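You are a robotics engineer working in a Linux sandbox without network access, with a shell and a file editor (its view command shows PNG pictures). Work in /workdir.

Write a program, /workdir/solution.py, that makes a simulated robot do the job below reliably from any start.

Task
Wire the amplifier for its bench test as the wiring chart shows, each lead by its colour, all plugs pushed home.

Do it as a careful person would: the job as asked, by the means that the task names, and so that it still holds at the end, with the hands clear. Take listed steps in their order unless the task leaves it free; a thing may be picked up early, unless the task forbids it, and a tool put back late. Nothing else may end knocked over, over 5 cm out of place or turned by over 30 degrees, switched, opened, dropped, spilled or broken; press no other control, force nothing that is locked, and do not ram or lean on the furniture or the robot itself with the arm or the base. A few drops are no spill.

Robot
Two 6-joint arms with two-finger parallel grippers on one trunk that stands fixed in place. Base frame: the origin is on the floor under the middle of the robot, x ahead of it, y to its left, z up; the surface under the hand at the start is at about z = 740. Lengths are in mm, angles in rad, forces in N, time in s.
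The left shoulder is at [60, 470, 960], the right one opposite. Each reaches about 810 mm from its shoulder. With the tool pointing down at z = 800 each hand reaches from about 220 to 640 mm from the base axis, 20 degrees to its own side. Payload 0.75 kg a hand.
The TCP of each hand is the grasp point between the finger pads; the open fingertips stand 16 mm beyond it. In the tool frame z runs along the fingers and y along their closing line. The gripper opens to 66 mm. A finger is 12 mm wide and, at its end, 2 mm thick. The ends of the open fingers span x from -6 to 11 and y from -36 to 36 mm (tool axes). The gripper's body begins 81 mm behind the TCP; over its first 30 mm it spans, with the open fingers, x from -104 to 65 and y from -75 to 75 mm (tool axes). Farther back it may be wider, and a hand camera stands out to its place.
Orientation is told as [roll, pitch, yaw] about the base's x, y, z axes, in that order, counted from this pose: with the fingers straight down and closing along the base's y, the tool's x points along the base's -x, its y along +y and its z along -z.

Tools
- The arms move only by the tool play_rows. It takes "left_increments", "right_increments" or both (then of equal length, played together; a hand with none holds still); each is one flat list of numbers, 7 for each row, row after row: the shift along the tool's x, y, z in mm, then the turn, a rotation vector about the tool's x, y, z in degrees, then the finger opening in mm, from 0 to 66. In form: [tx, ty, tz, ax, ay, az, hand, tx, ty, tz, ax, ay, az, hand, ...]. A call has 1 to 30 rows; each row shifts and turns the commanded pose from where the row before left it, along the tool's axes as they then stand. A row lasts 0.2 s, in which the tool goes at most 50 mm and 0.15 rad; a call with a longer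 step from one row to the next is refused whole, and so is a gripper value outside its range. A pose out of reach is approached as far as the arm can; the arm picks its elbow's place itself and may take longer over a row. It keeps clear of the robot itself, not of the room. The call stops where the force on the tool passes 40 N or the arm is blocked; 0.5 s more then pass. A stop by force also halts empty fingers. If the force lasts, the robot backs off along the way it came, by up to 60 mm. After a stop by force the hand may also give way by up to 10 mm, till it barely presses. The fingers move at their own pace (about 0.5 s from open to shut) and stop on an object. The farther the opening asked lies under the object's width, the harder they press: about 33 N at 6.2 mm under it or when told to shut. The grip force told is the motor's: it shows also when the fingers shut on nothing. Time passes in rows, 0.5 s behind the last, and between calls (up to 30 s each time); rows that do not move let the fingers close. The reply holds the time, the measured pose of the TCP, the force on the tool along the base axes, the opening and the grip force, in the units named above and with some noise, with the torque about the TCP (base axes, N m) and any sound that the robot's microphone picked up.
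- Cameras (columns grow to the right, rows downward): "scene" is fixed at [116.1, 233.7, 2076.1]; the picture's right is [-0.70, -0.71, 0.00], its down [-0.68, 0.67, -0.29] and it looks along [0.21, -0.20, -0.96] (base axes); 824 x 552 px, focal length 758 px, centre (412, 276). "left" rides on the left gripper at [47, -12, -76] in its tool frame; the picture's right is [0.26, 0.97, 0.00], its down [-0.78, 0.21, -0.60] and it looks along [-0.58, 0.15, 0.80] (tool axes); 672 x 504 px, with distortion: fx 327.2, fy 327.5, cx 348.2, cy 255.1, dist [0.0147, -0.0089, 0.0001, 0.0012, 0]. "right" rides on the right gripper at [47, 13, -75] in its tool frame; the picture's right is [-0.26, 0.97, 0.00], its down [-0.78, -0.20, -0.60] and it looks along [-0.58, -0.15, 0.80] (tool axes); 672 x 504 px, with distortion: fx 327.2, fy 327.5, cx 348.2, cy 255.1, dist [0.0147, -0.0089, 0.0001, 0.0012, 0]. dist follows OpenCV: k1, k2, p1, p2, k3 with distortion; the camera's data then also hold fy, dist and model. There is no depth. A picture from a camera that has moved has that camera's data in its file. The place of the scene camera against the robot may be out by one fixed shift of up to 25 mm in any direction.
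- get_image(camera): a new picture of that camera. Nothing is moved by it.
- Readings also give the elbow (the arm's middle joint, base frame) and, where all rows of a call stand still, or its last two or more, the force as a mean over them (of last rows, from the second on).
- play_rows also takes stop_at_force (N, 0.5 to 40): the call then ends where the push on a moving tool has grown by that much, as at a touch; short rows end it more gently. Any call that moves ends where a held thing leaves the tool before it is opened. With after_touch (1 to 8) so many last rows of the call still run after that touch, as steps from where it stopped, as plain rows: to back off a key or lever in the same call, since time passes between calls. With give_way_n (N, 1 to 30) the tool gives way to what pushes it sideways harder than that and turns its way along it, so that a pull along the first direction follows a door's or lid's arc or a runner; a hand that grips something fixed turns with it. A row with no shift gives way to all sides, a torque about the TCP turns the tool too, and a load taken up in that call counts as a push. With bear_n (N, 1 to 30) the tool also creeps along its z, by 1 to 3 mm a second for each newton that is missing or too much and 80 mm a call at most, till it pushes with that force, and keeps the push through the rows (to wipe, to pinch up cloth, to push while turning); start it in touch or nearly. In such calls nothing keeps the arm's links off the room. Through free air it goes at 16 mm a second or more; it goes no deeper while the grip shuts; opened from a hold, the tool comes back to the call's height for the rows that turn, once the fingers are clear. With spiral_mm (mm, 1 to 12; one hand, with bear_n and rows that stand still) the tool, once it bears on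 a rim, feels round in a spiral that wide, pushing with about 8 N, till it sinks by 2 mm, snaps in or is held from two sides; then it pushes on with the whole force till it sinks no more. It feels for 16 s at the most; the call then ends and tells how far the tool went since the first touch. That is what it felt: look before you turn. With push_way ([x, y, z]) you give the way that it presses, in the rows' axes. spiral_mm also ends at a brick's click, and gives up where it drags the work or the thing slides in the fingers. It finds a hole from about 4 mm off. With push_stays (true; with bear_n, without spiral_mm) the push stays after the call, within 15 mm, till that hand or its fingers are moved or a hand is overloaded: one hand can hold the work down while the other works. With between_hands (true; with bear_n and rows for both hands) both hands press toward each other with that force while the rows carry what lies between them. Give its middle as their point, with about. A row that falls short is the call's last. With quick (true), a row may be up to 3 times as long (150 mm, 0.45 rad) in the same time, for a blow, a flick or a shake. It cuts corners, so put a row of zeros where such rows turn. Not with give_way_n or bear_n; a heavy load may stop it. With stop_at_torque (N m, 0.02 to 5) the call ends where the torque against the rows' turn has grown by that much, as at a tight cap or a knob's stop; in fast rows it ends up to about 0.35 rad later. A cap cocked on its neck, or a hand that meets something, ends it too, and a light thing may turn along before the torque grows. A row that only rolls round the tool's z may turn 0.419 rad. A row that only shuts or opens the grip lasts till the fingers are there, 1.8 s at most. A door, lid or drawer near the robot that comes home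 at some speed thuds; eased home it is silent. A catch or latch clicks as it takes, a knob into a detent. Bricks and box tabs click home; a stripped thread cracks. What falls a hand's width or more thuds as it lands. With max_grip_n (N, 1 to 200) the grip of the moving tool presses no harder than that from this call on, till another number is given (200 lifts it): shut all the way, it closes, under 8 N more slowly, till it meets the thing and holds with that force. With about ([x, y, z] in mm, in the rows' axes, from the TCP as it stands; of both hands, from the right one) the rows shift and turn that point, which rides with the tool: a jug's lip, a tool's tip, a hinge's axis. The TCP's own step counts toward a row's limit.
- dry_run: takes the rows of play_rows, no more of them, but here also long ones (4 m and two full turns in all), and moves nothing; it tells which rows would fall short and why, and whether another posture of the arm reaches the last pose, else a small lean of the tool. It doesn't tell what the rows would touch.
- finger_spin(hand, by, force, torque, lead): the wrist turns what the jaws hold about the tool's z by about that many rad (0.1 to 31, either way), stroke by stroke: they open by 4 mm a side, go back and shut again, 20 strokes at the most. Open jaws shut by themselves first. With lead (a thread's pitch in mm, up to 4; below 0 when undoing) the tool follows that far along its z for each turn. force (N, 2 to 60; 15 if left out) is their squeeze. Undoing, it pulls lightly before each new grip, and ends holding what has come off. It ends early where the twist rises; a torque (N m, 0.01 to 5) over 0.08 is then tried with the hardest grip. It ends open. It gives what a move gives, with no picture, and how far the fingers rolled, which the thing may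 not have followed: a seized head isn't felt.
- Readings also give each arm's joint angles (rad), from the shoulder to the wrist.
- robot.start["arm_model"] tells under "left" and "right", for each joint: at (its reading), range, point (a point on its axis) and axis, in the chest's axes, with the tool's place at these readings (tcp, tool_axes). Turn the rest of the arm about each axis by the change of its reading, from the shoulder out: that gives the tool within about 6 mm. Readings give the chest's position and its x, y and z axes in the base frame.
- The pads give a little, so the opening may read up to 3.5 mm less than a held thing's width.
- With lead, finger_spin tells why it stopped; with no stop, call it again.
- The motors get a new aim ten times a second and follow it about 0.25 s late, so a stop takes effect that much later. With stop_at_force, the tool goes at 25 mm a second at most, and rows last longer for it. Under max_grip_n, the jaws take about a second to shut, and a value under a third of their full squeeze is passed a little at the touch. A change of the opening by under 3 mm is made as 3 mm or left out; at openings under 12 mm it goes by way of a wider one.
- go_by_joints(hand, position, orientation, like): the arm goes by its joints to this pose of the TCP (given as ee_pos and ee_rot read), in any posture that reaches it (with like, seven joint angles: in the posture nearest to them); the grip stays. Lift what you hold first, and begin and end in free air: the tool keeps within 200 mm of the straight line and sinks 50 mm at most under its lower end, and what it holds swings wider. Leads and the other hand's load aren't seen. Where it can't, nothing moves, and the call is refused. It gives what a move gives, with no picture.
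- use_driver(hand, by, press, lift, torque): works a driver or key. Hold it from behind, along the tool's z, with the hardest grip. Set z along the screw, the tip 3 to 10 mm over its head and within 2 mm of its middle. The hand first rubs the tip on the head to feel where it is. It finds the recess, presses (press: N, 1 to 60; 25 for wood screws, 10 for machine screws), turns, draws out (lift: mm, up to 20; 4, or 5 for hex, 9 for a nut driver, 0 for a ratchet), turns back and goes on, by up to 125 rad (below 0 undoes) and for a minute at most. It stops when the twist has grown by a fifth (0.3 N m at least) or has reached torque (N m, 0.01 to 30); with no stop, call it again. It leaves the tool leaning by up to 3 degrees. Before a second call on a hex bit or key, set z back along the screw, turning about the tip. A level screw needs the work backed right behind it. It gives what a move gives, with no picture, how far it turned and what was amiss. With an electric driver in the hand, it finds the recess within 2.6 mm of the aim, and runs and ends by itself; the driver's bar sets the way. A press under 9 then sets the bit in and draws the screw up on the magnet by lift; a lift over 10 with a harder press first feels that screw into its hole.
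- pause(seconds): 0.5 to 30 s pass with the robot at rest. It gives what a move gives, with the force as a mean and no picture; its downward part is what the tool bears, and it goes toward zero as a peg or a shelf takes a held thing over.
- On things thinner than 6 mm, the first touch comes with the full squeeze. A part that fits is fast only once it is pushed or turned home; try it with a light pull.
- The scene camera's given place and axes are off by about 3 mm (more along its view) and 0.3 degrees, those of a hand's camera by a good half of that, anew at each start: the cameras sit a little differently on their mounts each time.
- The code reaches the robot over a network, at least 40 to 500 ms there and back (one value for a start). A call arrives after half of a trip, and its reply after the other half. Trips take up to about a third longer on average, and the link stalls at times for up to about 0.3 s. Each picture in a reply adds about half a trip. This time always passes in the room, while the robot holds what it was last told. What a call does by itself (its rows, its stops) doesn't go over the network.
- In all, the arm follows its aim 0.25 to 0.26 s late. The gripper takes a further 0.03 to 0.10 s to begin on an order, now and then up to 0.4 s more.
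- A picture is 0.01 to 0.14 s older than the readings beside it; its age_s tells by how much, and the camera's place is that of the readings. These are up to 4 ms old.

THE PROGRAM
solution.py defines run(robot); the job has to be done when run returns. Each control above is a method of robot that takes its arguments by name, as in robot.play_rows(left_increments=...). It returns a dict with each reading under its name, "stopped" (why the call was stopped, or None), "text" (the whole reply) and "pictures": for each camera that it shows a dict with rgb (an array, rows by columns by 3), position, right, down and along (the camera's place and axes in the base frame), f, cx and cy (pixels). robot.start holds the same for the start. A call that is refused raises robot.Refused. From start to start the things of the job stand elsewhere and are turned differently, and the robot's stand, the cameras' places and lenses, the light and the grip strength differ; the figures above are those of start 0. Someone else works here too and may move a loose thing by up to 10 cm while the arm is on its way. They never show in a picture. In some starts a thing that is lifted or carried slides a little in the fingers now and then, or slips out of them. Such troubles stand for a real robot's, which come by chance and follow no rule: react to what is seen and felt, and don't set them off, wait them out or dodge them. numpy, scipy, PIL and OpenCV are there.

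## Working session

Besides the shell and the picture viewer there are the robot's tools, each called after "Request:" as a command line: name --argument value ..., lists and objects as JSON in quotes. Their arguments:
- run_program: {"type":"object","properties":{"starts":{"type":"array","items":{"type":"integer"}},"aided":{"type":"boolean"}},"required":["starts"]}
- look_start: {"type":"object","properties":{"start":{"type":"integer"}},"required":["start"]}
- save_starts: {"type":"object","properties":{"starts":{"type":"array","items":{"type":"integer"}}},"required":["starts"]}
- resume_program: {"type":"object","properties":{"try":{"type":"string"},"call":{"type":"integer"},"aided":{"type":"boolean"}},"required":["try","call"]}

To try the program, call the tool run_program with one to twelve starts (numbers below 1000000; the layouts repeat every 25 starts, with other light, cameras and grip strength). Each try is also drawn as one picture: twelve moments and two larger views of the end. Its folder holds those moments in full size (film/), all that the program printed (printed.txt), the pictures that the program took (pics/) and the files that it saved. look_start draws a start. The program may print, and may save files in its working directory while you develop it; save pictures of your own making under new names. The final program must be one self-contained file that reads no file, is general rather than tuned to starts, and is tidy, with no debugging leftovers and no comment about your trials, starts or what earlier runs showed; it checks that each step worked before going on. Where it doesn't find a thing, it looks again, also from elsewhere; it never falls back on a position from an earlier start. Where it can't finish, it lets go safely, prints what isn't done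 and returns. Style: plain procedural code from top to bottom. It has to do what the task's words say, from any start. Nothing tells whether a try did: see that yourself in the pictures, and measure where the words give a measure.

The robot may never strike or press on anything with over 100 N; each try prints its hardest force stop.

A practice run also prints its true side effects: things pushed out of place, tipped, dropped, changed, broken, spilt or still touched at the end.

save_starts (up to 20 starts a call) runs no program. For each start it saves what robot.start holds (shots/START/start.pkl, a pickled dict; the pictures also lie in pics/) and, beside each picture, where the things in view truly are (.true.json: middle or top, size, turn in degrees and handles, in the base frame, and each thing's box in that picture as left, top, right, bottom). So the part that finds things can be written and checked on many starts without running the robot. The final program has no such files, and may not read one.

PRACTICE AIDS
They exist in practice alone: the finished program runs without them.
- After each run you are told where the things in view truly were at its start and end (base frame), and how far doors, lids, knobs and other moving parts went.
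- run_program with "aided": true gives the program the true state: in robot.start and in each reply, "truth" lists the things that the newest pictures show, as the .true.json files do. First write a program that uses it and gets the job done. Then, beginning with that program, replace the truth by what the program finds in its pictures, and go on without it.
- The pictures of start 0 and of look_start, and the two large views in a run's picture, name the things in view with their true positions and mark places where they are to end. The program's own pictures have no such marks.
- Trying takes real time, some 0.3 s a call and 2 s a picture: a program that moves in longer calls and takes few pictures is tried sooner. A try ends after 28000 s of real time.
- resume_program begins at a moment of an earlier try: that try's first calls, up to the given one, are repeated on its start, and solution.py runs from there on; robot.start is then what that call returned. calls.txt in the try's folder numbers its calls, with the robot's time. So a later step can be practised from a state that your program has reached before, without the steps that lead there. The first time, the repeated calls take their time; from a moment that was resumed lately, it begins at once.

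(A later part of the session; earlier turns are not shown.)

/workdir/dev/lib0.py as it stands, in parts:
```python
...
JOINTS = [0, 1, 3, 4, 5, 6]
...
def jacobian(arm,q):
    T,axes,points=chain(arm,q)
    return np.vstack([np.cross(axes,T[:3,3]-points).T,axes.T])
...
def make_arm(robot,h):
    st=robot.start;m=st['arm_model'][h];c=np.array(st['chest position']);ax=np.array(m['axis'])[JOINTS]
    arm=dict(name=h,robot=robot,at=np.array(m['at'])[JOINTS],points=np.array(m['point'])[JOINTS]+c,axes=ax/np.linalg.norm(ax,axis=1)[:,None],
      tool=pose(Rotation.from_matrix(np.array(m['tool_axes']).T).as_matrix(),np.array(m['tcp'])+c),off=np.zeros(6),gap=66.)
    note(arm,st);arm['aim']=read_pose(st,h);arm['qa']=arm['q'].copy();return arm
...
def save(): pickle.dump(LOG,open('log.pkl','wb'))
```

Request:
resume_program --try "006_start1" --call 71

```text
start 1: the program ran to its end; ended at 124 s after 29 calls; force stops 1, the hardest at 40 N; side effects: blue lead b is still touched; picture: runs/007_start1/film.png
truly, at the start (base frame, mm): red lead middle [481.0, 22.0, 743.0]; red plug middle [519.0, -109.0, 746.0], turned -8.0 degrees; red plug middle [483.0, -97.0, 746.0], turned 153.0 degrees; blue lead middle [447.0, 132.0, 743.0]; blue plug middle [465.0, -5.0, 746.0], turned 82.0 degrees; blue plug middle [427.0, -4.0, 746.0], turned 9.0 degrees; yellow lead middle [253.0, 71.0, 742.0]; yellow plug middle [333.0, -42.0, 746.0], turned -161.0 degrees; yellow plug middle [299.0, -60.0, 746.0], turned -161.0 degrees; green lead middle [482.0, -362.0, 743.0]; green plug middle [494.0, -216.0, 747.0], turned 9.0 degrees; green plug middle [456.0, -218.0, 747.0], turned 176.0 degrees; black lead middle [281.0, -332.0, 743.0]; black plug middle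 [342.0, -210.0, 746.0], turned -9.0 degrees; black plug middle [306.0, -198.0, 746.0], turned 151.0 degrees; wiring chart middle [760.0, -176.0, 891.0], turned -87.0 degrees
truly, at the end (base frame, mm): red lead middle [478.0, 25.0, 743.0]; red plug middle [519.0, -109.0, 746.0], turned -10.0 degrees; red plug middle [477.0, -89.0, 746.0], turned 137.0 degrees; blue lead middle [456.0, 161.0, 744.0]; blue plug middle [465.0, -5.0, 746.0], turned 10.0 degrees; blue plug middle [533.0, 159.0, 771.0], turned 174.0 degrees; yellow lead middle [253.0, 71.0, 742.0]; yellow plug middle [333.0, -42.0, 746.0], turned -161.0 degrees; yellow plug middle [299.0, -60.0, 746.0], turned -161.0 degrees; green lead middle [482.0, -362.0, 743.0]; green plug middle [494.0, -216.0, 747.0], turned 9.0 degrees; green plug middle [456.0, -218.0, 747.0], turned 176.0 degrees; black lead middle [281.0, -332.0, 743.0]; black plug middle [342.0, -210.0, 746.0], turned -9.0 degrees; black plug middle [306.0, -198.0, 746.0], turned 151.0 degrees; finger link middle [368.0, -685.0, 778.0], turned 90.0 degrees
8 gf=32.9  
x-15 t=109.6 p=[522.62 158.95 788.03] rot=[  0.3  -23.85   0.52] dq=[-0.6 10.1 -9.   4.2  3.3 -7.3] lag=[-13.9  -8.4 -22.2  -9.6  -8.2  -9.6] F=[-24.3, 12.3, 5.4] gap=11.8 gf=32.9  
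x-13 t=111.1 p=[525.75 159.41 788.33] rot=[  0.27 -23.83   0.62] dq=[ -4.7   5.7 -12.7   5.3   5.1  -8.6] lag=[-11.7  -9.5 -18.5 -11.6 -10.2  -7. ] F=[-24.1, 14.2, 6.3] gap=11.8 gf=32.9  
x-11 t=112.4 p=[526.07 159.32 787.95] rot=[  0.33 -23.59   0.71] dq=[-0.8  3.3 -6.4  5.9  6.3 -4.6] lag=[-13.5  -8.3 -21.1 -14.3 -13.3  -8.3] F=[-24.0, 14.6, 7.1] gap=11.8 gf=33.0  
x-9 t=113.9 p=[526.65 159.06 786.67] rot=[  0.33 -23.41   0.81] dq=[-0.8  5.3 -6.5  4.3  3.2 -2.8] lag=[-15.1  -9.  -23.8 -15.3 -13.2 -11.5] F=[-26.8, 14.8, 7.4] gap=11.9 gf=32.7  
x-7 t=115.1 p=[527.43 158.9  785.3 ] rot=[  0.55 -22.99   0.78] dq=[ -1.4   7.9 -12.7   8.7  11.   -9.7] lag=[-16.2 -12.3 -20.3 -20.8 -20.9  -7.7] F=[-29.4, 16.8, 7.1] gap=11.9 gf=33.0  
x-5 t=116.6 p=[527.89 159.12 784.24] rot=[  0.55 -22.76   0.82] dq=[-1.8  3.9 -4.8  6.   2.8 -5.8] lag=[-16.9 -11.5 -24.8 -23.6 -20.3  -7.8] F=[-31.1, 17.4, 7.8] gap=12.0 gf=33.3  
x-3 t=117.9 p=[528.08 159.21 783.75] rot=[  0.55 -22.7    0.82] dq=[-0.6  1.5 -1.4  1.4  0.2 -1.7] lag=[-18.7  -8.3 -32.8 -21.8 -17.1 -12. ] F=[-32.8, 15.8, 9.2] gap=11.9 gf=33.3  
x-1 t=119.4 p=[528.66 159.26 783.08] rot=[  0.61 -22.33   1.12] dq=[ -1.4   5.5 -10.3   7.8  10.3  -3.4] lag=[-19.7  -9.  -32.  -26.4 -24.  -14.4] F=[-0.6, -0.4, 4.0] gap=11.9 gf=33.2 stopped in row 3 (left hand): the force on the tool passed its limit at 40 N (the readings are from after the stop); the commanded pose is now the measured one ['stops so far: 1, the hardest at 40 N', 'stopped in row 3 (left hand): the force on the tool passed its limit at 40 N (the readings are from after the stop); the commanded pose is now the measured one']
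x1 t=120.6 p=[528.66 159.37 783.08] rot=[  0.61 -22.33   1.12] dq=[-0.2 -0.2  0.4 -0.1 -0.2 -0. ] lag=[-22.   -4.  -41.9 -23.2 -20.2 -20.2] F=[-5.9, 4.7, 3.7] gap=11.9 gf=32.3  ['stops so far: 1, the hardest at 40 N']
x3 t=122.1 p=[528.61 159.39 783.29] rot=[  0.61 -22.15   1.16] dq=[-0.7  0.4 -2.6  4.8  3.9 -4.1] lag=[-23.7   0.5 -49.  -24.9 -20.5 -21.8] F=[-16.1, 12.2, 4.0] gap=11.9 gf=32.9  ['stops so far: 1, the hardest at 40 N']
x5 t=123.4 p=[528.64 159.39 783.41] rot=[  0.71 -21.91   1.14] dq=[-0.5  1.6 -5.   5.1  6.8 -5.4] lag=[-25.6   3.7 -53.8 -26.8 -23.6 -22.2] F=[-19.7, 13.5, 4.0] gap=11.9 gf=32.7  ['stops so far: 1, the hardest at 40 N']
```

```bash
cd /workdir; cut -c1-300 runs/007_start1/printed.txt | head -12 | sed 's/  */ /g'; cat > dev/crop.py <<'E'
import sys
from PIL import Image, ImageDraw
# usage: crop.py out cols scale x0 y0 x1 y1 files... (coords in upright picture)
out,cols,sc=sys.argv[1],int(sys.argv[2]),float(sys.argv[3]);b=list(map(int,sys.argv[4:8]));fs=sys.argv[8:]
w,h=int((b[2]-b[0])*sc),int((b[3]-b[1])*sc)
M=Image.new('RGB',(w*cols,h*((len(fs)+cols-1)//cols)))
for k,f in enumerate(fs):
    i=Image.open(f).convert('RGB').rotate(180).crop(b).resize((w,h),Image.LANCZOS);ImageDraw.Draw(i).text((3,3),f.split('/')[-1],fill=(255,255,0));M.paste(i,(w*(k%cols),h*(k//cols)))
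M.save(out)
E
cd runs/007_start1/pics; ls *.png; python3 ../../../dev/crop.py /workdir/v/a.png 5 2.5 250 180 390 390 $(ls *_left.png | tail -10)
```

```text
['stopped', 'text', 'clock', 'left_ee_pos', 'left_ee_rot', 'left_contact_force', 'left_ft_torque', 'left_finger_gap', 'left_grip_force', 'left_joint angles', 'left_elbow', 'right_ee_pos', 'right_ee_rot', 'right_contact_force', 'right_ft_torque', 'right_finger_gap', 'right_grip_force', 'right_joint a
x-31 t=98.7 p=[515.58 162.03 795.11] rot=[ -0.38 -25.12 0.75] dq=[-5.8 1.7 -4.7 8.6 -9.2 -4. ] lag=[ 0.3 0.1 -17.7 -0.5 5.8 -3.9] F=[-5.8, 4.5, 1.7] gap=11.8 gf=33.3 
x-29 t=100.1 p=[517.2 160.95 794.01] rot=[ -0.39 -25.18 0.75] dq=[-0.3 7.3 -9.6 0.3 1.4 -1.1] lag=[ -2.1 -3. -16.6 2.5 7.2 -9. ] F=[-8.4, 7.1, 3.2] gap=11.8 gf=33.1 
x-27 t=101.4 p=[519.68 161.01 794.13] rot=[ -0.53 -25.16 0.74] dq=[ -4.2 4.1 -8.7 6.7 0.5 -10.5] lag=[ -0.5 -2.8 -16.4 -0.8 9.5 -4.6] F=[-9.1, 7.3, 2.5] gap=11.8 gf=32.9 
x-25 t=102.9 p=[521.14 160.97 793.93] rot=[ -0.54 -25.09 0.84] dq=[-1.9 4.1 -7.7 4. 3.7 -4.2] lag=[ -1.2 -2.6 -17.2 -1.5 8.6 -6.5] F=[-11.4, 8.3, 2.9] gap=11.8 gf=32.6 
x-23 t=104.2 p=[521.35 160.67 793.94] rot=[ -0.54 -24.84 1.04] dq=[-0.4 2.5 -6.5 7.1 7.1 -3.8] lag=[ -3.4 -0.7 -19.4 -5.2 4.5 -8.8] F=[-15.6, 10.0, 6.7] gap=11.8 gf=32.7 
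x-21 t=105.7 p=[521.48 160.2 793.75] rot=[ -0.15 -24.42 0.95] dq=[ 0.7 5.4 -12.4 8.3 15.7 -9.1] lag=[ -6.7 -1.7 -15.7 -10.2 -8.2 -5.8] F=[-19.9, 13.1, 8.7] gap=11.8 gf=33.0 
x-19 t=106.9 p=[521.55 160.1 792.75] rot=[ 0.08 -24.37 0.89] dq=[ 1. 3.8 -3.9 -2.2 3.9 1.7] lag=[-10.2 -1.1 -20.6 -4.8 -9.1 -13.5] F=[-21.9, 13.3, 7.7] gap=11.8 gf=33.0 
x-17 t=108.4 p=[522.04 159.32 791.19] rot=[ 0.07 -24.13 0.76] dq=[-0.7 6.1 -7.2 7.2 2.1 -8.6] lag=[-12. -2.7 -22.3 -8.7 -8.1 -10.9] F=[-21.3, 12.8, 8.0] gap=11.8 gf=32.9 
x-15 t=109.6 p=[522.62 158.95 788.03] rot=[ 0.3 -23.85 0.52] dq=[-0.6 10.1 -9. 4.2 3.3 -7.3] lag=[-13.9 -8.4 -22.2 -9.6 -8.2 -9.6] F=[-24.3, 12.3, 5.4] gap=11.8 gf=32.9 
x-13 t=111.1 p=[525.75 159.41 788.33] rot=[ 0.27 -23.83 0.62] dq=[ -4.7 5.7 -12.7 5.3 5.1 -8.6] lag=[-11.7 -9.5 -18.5 -11.6 -10.2 -7. ] F=[-24.1, 14.2, 6.3] gap=11.8 gf=32.9 
x-11 t=112.4 p=[526.07 159.32 787.95] rot=[ 0.33 -23.59 0.71] dq=[-0.8 3.3 -6.4 5.9 6.3 -4.6] lag=[-13.5 -8.3 -21.1 -14.3 -13.3 -8.3] F=[-24.0, 14.6, 7.1] gap=11.8 gf=33.0 
091_left.png
094_left.png
098_left.png
101_left.png
105_left.png
108_left.png
112_left.png
115_left.png
118_left.png
122_left.png
```

View /workdir/v/a.png

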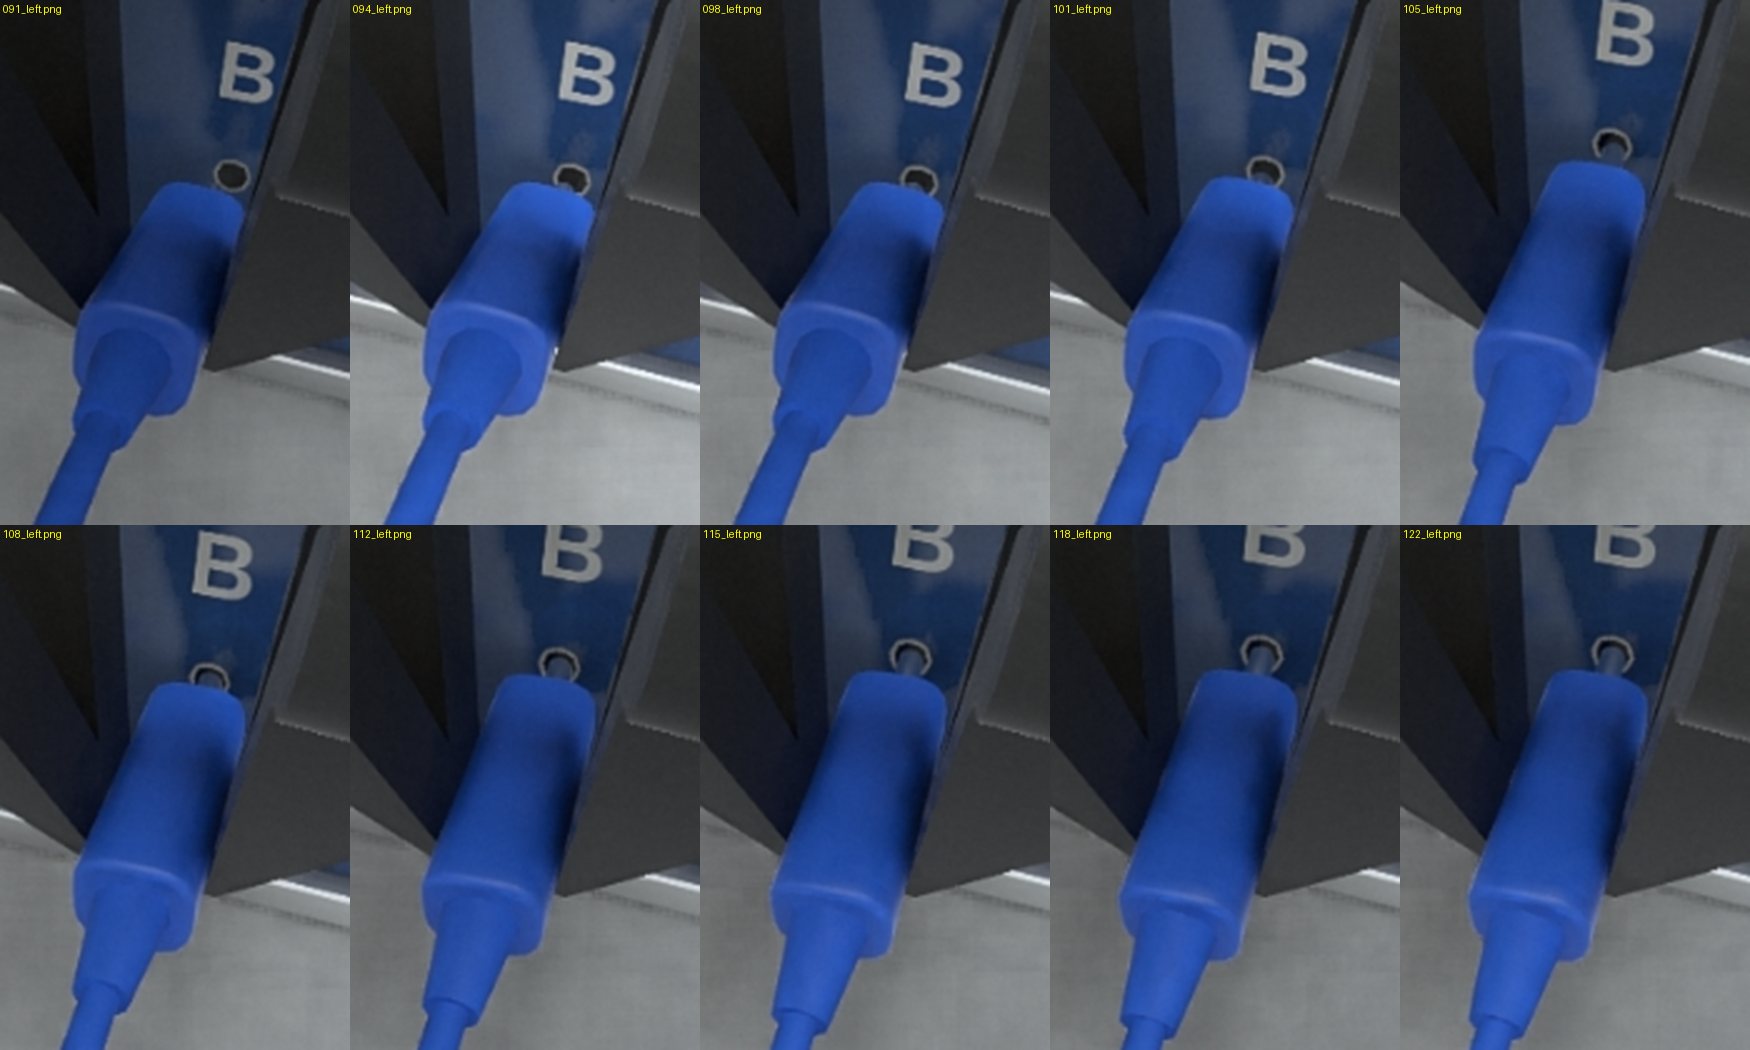

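```bash
cd /workdir; cat > dev/a4.py <<'E'
import pickle,sys; sys.path.insert(0,'dev')
from lib0 import *
np.set_printoptions(precision=1)
G=pickle.load(open('runs/006_start1/log.pkl','rb'))
class Rb: start=G[0]['r']
L=make_arm(Rb,'left')
for e in G:
    if e.get('hand')=='left' and e['tag'].startswith('stair'):
        j=np.array(e['r']['left_joint angles'])[JOINTS];print(e['tag'],(e['qa']-j)*1e3,(e['q']-j)*1e3,e['r']['left_ft_torque'])
G2=pickle.load(open('runs/007_start1/log.pkl','rb'));E=[e for e in G2 if 'hand' in e][:15]
X=[];Y=[]
for e in E:
    J=jacobian(L,e['q']);J[:3]/=1000;w=np.r_[e['r']['left_contact_force'],e['r']['left_ft_torque']];X.append(J.T@w);Y.append(e['qa']-e['q']);print(np.round(w,2).tolist(),np.round(J.T@w,2).tolist(),Y[-1]*1e3)
X=np.array(X);Y=np.array(Y)
print([np.polyfit(Y[2:,j],X[2:,j],1).round(2).tolist() for j in range(6)])
E
python3 dev/a4.py
```

```text
stair1 [ 3.7 -1.1 -7.7  2.8  1.1  0.5] [ 0.4  0.3  0.7 -0.6 -1.3  0.4] [0.21, 0.14, 0.12]
stair1 [  2.7  -3.1 -13.7  -3.2   4.1   4.5] [-0.8  0.6  0.4  2.  -0.5 -1.7] [-0.26, -0.08, -0.06]
stair1 [  0.7  -2.1 -16.7   5.8   4.1  -1.5] [-0.6  0.4 -0.9 -0.6  1.4  0.6] [-0.19, -0.13, -0.17]
stair1 [  2.7  -2.1 -12.7  -0.2   0.1   1.5] [-0.6  0.9  0.2  0.1 -0.5 -1.1] [-0.18, -0.11, -0.17]
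stair1 [  0.7  -1.1 -18.7   6.8   5.1  -5.5] [ 0.2  0.7 -1.3  0.2  0.9  0.6] [-0.07, 0.03, -0.01]
stair1 [  5.7  -3.1 -16.7   0.8   8.1   4.5] [ 0.1 -0.1 -0.9  0.3 -1.9 -0.1] [-0.17, -0.06, -0.08]
stair1 [  1.7  -7.1 -11.7   5.8   5.1  -3.5] [-1.  -0.1  0.5 -1.4  1.5  2.2] [-0.25, -0.04, -0.15]
stair1 [  3.7  -4.1 -11.7  -1.2   6.1   1.5] [-0.3  1.3 -0.7  0.3 -0.6 -0.9] [-0.21, -0.12, -0.11]
stair-1 [ -1.3 -16.1  -3.7  -6.2   1.1   1.5] [ 0.3  0.3 -2.  -1.   1.3  0.1] [-0.12, 0.02, -0.02]
stair-1 [ -5.3 -26.1  -2.7   0.8  -3.9  -3.5] [-1.2 -0.5 -1.  -1.8 -1.3  2.7] [0.14, 0.1, 0.11]
stair-1 [ -4.3 -34.1  -1.7   2.8  -3.9  -6.5] [-0.1  0.3  0.3 -0.3  0.1 -0.6] [0.2, 0.07, 0.11]
stair-1 [ -2.3 -42.1  -3.7  -3.2   0.1   0.5] [-0.3 -0.3  1.6 -0.4 -1.4  1.4] [0.24, 0.12, 0.14]
stair-1 [ -0.3 -44.1  -0.7  -7.2  -2.9   3.5] [ 1.5  0.4 -0.1 -0.7  0.9  0.8] [0.24, 0.14, 0.14]
stair-1 [ -4.3 -47.1  -1.7   0.8  -4.9  -2.5] [-0.9 -0.2 -1.2  0.7  1.3  0.9] [0.2, 0.15, 0.17]
stair-1 [ -3.3 -48.1   6.3  -6.2  -9.9   0.5] [-0.6  0.7  0.4  0.2  0.3 -1.1] [0.04, 0.02, 0.04]
stair-1 [ -0.3 -44.1   4.3 -11.2  -7.9   9.5] [-0.4  0.5  0.4 -2.  -0.2  2.1] [0.19, 0.05, 0.1]
stair1 [  3.7 -32.1  -5.7  -4.2  -0.9   4.5] [ 0.4  1.6 -1.9  1.   1.5 -1. ] [0.09, 0.03, 0.06]
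stair1 [  2.7 -22.1 -10.7  -1.2   4.1   7.5] [-0.8  1.3 -1.6  1.3 -0.3 -1.3] [-0.15, -0.11, -0.18]
stair1 [  2.7 -12.1 -14.7   1.8   4.1   0.5] [-1.3  0.2  0.5  1.2 -1.3 -2.6] [-0.17, -0.07, -0.14]
stair1 [  2.7  -4.1 -15.7  -0.2   5.1   0.5] [-0.8 -1.2  0.6  0.4 -1.3  0.3] [-0.22, -0.08, -0.12]
stair1 [  2.7  -5.1 -11.7   4.8   2.1  -1.5] [ 1.3  0.7 -0.6 -1.   0.6  0.6] [-0.2, -0.11, -0.16]
stair1 [  5.7  -3.1 -16.7   0.8   5.1   4.5] [ 0.5 -0.1 -2.   1.4 -0.2 -2.8] [-0.1, -0.04, -0.09]
stair1 [ 3.7 -4.1 -8.7 -6.2  3.1  6.5] [-1.2  1.2 -1.2 -0.1  1.2 -0.3] [-0.12, -0.1, -0.07]
stair1 [  1.7  -2.1 -16.7   0.8   6.1   1.5] [-0.7  0.1  0.3 -0.3 -1.7  0.7] [-0.24, -0.01, -0.09]
[-5.8, 4.5, 1.7, -0.02, 0.05, 0.04] [-0.22, 0.3, 2.1, 0.28, 1.2, 0.05] [  0.3   0.1 -17.7  -0.5   5.8  -3.9]
[-8.4, 7.1, 3.2, -0.11, -0.13, -0.06] [-0.47, -0.11, 2.73, 0.21, 1.61, -0.0] [ -2.1  -3.  -16.6   2.5   7.2  -9. ]
[-9.1, 7.3, 2.5, -0.2, -0.14, -0.12] [-0.3, 0.32, 3.1, 0.31, 1.64, -0.01] [ -0.5  -2.8 -16.4  -0.8   9.5  -4.6]
[-11.4, 8.3, 2.9, -0.13, -0.17, -0.11] [-0.04, 0.52, 3.83, 0.39, 2.03, -0.04] [ -1.2  -2.6 -17.2  -1.5   8.6  -6.5]
[-15.6, 10.0, 6.7, -0.09, -0.21, -0.02] [0.44, -0.89, 4.13, 0.51, 2.56, 0.02] [ -3.4  -0.7 -19.4  -5.2   4.5  -8.8]
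[-19.9, 13.1, 8.7, -0.08, -0.17, 0.06] [0.32, -1.08, 5.37, 0.71, 3.47, 0.09] [ -6.7  -1.7 -15.7 -10.2  -8.2  -5.8]
[-21.9, 13.3, 7.7, -0.07, -0.17, 0.05] [0.89, -0.22, 6.28, 0.93, 3.73, 0.08] [-10.2  -1.1 -20.6  -4.8  -9.1 -13.5]
[-21.3, 12.8, 8.0, -0.05, -0.19, 0.05] [0.93, -0.49, 5.91, 0.86, 3.6, 0.07] [-12.   -2.7 -22.3  -8.7  -8.1 -10.9]
[-24.3, 12.3, 5.4, -0.02, -0.15, 0.03] [2.15, 1.43, 7.48, 1.29, 3.94, 0.04] [-13.9  -8.4 -22.2  -9.6  -8.2  -9.6]
[-24.1, 14.2, 6.3, -0.1, -0.16, 0.03] [1.15, 1.04, 7.48, 1.14, 4.17, 0.07] [-11.7  -9.5 -18.5 -11.6 -10.2  -7. ]
[-24.0, 14.6, 7.1, -0.1, -0.15, 0.06] [0.9, 0.63, 7.29, 1.09, 4.23, 0.1] [-13.5  -8.3 -21.1 -14.3 -13.3  -8.3]
[-26.8, 14.8, 7.4, -0.07, -0.17, 0.09] [1.68, 0.9, 7.99, 1.31, 4.55, 0.12] [-15.1  -9.  -23.8 -15.3 -13.2 -11.5]
[-29.4, 16.8, 7.1, -0.08, -0.14, 0.07] [1.59, 1.7, 9.24, 1.46, 5.19, 0.1] [-16.2 -12.3 -20.3 -20.8 -20.9  -7.7]
[-31.1, 17.4, 7.8, -0.1, -0.15, 0.14] [1.77, 1.62, 9.6, 1.59, 5.45, 0.17] [-16.9 -11.5 -24.8 -23.6 -20.3  -7.8]
[-32.8, 15.8, 9.2, -0.03, -0.05, 0.13] [3.07, 1.01, 9.38, 1.8, 5.38, 0.13] [-18.7  -8.3 -32.8 -21.8 -17.1 -12. ]
[[-139.34, -0.38], [-198.99, -0.71], [-343.02, -0.56], [-57.08, 0.38], [-118.44, 2.87], [-8.75, -0.0]]
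```

```bash
cd /workdir; ls; ls dev runs; cat dev/lib0.py; cat dev/res0.py; cat dev/e4.py
```

```text
dev
pics
runs
shots
solution.py
st_.py
start0
v
dev:
a1.py
a2.py
a3.py
a4.py
ba.pkl
ba1.py
ba2.py
ba3.pkl
ba3.py
base.py
crop.py
e1.py
e2.py
e3.py
e4.py
kin.py
lib0.py
mont.py
mosaic.png
res0.py
tracks.pkl
vis.py

runs:
003_start7
004_start0
005_start1
005_start2
006_start1
007_start1
import numpy as np, pickle, time, cv2
from scipy.spatial.transform import Rotation
np.set_printoptions(precision=2,suppress=True,linewidth=220)
DOWN = np.diag([-1.0, 1.0, -1.0])
JOINTS = [0, 1, 3, 4, 5, 6]
LOG=[]
def turn(v): return cv2.Rodrigues(np.asarray(v, float))[0]
def turn_vector(R): return Rotation.from_matrix(R).as_rotvec()
def pose(R, p):
    T = np.eye(4); T[:3, :3], T[:3, 3] = R, p
    return T
def inverse(T): return pose(T[:3, :3].T, -T[:3, :3].T @ T[:3, 3])
def hand_pose(p,tilt,yaw,roll=0):
    return pose(turn([0,0,np.radians(yaw)])@turn([np.radians(roll),0,0])@turn([0,-np.radians(tilt),0])@DOWN,p)
def difference(A,B): return np.r_[A[:3,3]-B[:3,3],turn_vector(A[:3,:3]@B[:3,:3].T)]
def chain(arm,q):
    T=np.eye(4);axes=[];points=[]
    for axis,point,angle in zip(arm['axes'],arm['points'],q-arm['at']):
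        axes.append(T[:3,:3]@axis);points.append(T[:3,:3]@point+T[:3,3])
        R=turn(axis*angle);T=T@pose(R,point-R@point)
    return T@arm['tool'],np.array(axes),np.array(points)
def forward(arm,q): return chain(arm,q)[0]
def jacobian(arm,q):
    T,axes,points=chain(arm,q)
    return np.vstack([np.cross(axes,T[:3,3]-points).T,axes.T])
def solve(arm,T,q):
    q=np.array(q,float)
    for i in range(40):
        d=np.linalg.solve(jacobian(arm,q),difference(T,forward(arm,q)));q+=d/max(1,np.abs(d).max()/.2)
        if np.abs(d).max()<1e-6:break
    return q
def read_pose(r,h): return pose(Rotation.from_euler('xyz',r[h+'_ee_rot']).as_matrix()@DOWN,r[h+'_ee_pos'])
def make_arm(robot,h):
    st=robot.start;m=st['arm_model'][h];c=np.array(st['chest position']);ax=np.array(m['axis'])[JOINTS]
    arm=dict(name=h,robot=robot,at=np.array(m['at'])[JOINTS],points=np.array(m['point'])[JOINTS]+c,axes=ax/np.linalg.norm(ax,axis=1)[:,None],
      tool=pose(Rotation.from_matrix(np.array(m['tool_axes']).T).as_matrix(),np.array(m['tcp'])+c),off=np.zeros(6),gap=66.)
    note(arm,st);arm['aim']=read_pose(st,h);arm['qa']=arm['q'].copy();return arm
def note(arm,r,tag=''):
    h=arm['name'];arm['r']=r;qp=arm.get('q');arm['q']=solve(arm,read_pose(r,h),np.array(r[h+'_joint angles'])[JOINTS])
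    if qp is not None:
        arm['qa']=solve(arm,arm['aim'],arm['q']);T=true_pose(arm)
        extra=[l for l in r['text'].split('\n') if not l.startswith(('left_','right_','clock','chest')) and 'joints allow' not in l]
        print(f"{tag} t={r['clock']:.1f} p={T[:3,3]} rot={np.degrees(Rotation.from_matrix(T[:3,:3]@DOWN).as_euler('xyz'))} dq={np.round((arm['q']-qp)*1e3,1)} lag={np.round((arm['qa']-arm['q'])*1e3,1)} F={r[h+'_contact_force']} gap={r[h+'_finger_gap']} gf={r[h+'_grip_force']}",r['stopped'] or '',extra or '')
        LOG.append(dict(tag=tag,hand=h,r=r,q=arm['q'].copy(),qa=arm['qa'].copy()))
def true_pose(arm): return forward(arm,arm['q']+arm['off'])
def play(arm,poses,gap=None,hold=0,tag='',**kw):
    arm['gap']=arm['gap'] if gap is None else gap
    rows=[]
    for T in poses+[poses[-1]]*hold:
        d=inverse(arm['aim'])@T;rows.append([*d[:3,3],*np.degrees(turn_vector(d[:3,:3])),arm['gap']]);arm['aim']=T
    for i in range(0,len(rows),30):
        r=arm['robot'].play_rows(**{arm['name']+'_increments':[float(x) for w in rows[i:i+30] for x in w]},**kw)
    note(arm,r,tag);return r
def joint_move(arm,q,n=None,step=25,**kw):
    q0=arm['qa'];d=difference(forward(arm,q),forward(arm,q0))
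    n=n or int(np.ceil(max(np.linalg.norm(d[:3])/step,np.linalg.norm(d[3:])/.1,np.abs(q-q0).max()/.12,.1)))
    return play(arm,[forward(arm,q0+(q-q0)*(i+1)/n) for i in range(n)],**kw)
def sync(arm,q):
    T=forward(arm,q);r=arm['robot'].go_by_joints(hand=arm['name'],position=T[:3,3].tolist(),orientation=Rotation.from_matrix(T[:3,:3]@DOWN).as_euler('xyz').tolist())
    arm['aim']=T;note(arm,r,'sync')
def joints_for(arm,T): return solve(arm,T,arm['q']+arm['off'])-arm['off']
LAG=np.array([4,20,8,4,5,3])*1e-3
def settle(arm,T,tol=.5,tries=5,tag='settle',step=6):
    for i in range(tries):
        d=difference(T,true_pose(arm))
        if np.linalg.norm(d[:3])<tol and np.linalg.norm(d[3:])<.01: break
        q=joints_for(arm,T);dq=q-arm['q'];lag=arm['qa']-arm['q'];s=np.sign(dq)
        new=np.where(np.abs(dq)<3e-4,lag,s*np.maximum(s*lag,LAG*.7))
        joint_move(arm,q+new,step=step,hold=1,tag=tag)
    print('   err',difference(T,true_pose(arm))*[1,1,1,57.3,57.3,57.3])
def snap(arm,tag=''):
    r=arm['robot'].get_image(camera=arm['name']);LOG.append(dict(tag=tag,cam=arm['name'],r=r,last=arm['r'],q=arm['q'].copy()));return r
def save(): pickle.dump(LOG,open('log.pkl','wb'))
def restore(robot,run):
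    G=pickle.load(open(f'/workdir/runs/{run}/log.pkl','rb'));now=robot.start;print(list(now.keys()))
    class Rb: start=G[0]['r']
    L=make_arm(Rb,'left');L['robot']=robot;L['off']=np.radians([-1.61,-.44+.15*-.9,-.54+.4,4.06,1.79+.2,.41])
    e=[e for e in G if e.get('hand')=='left'][-1];L['q']=e['q'];L['qa']=e['qa'];L['aim']=forward(L,e['qa']);L['gap']=0.;L['r']=e['r']
    return L
def run(robot):
    L=restore(robot,'006_start1')
    s=np.array([552.1+1.5-2.9,-176+3+333.9,740+41.9+1.8])
    T=hand_pose([0,0,0],25,.3);T[:3,3]=s-T[:3,2]*11.5
    lag=np.array([-3,-4,-13,0,0,0])*1e-3
    for x in range(-31,6,2):
        A=T.copy();A[0,3]+=x
        joint_move(L,joints_for(L,A)+lag,n=2,hold=1,tag=f'x{x}')
        if x%4==1: snap(L)
        if abs(L['r']['left_contact_force'][0])>36: break
    save()
```

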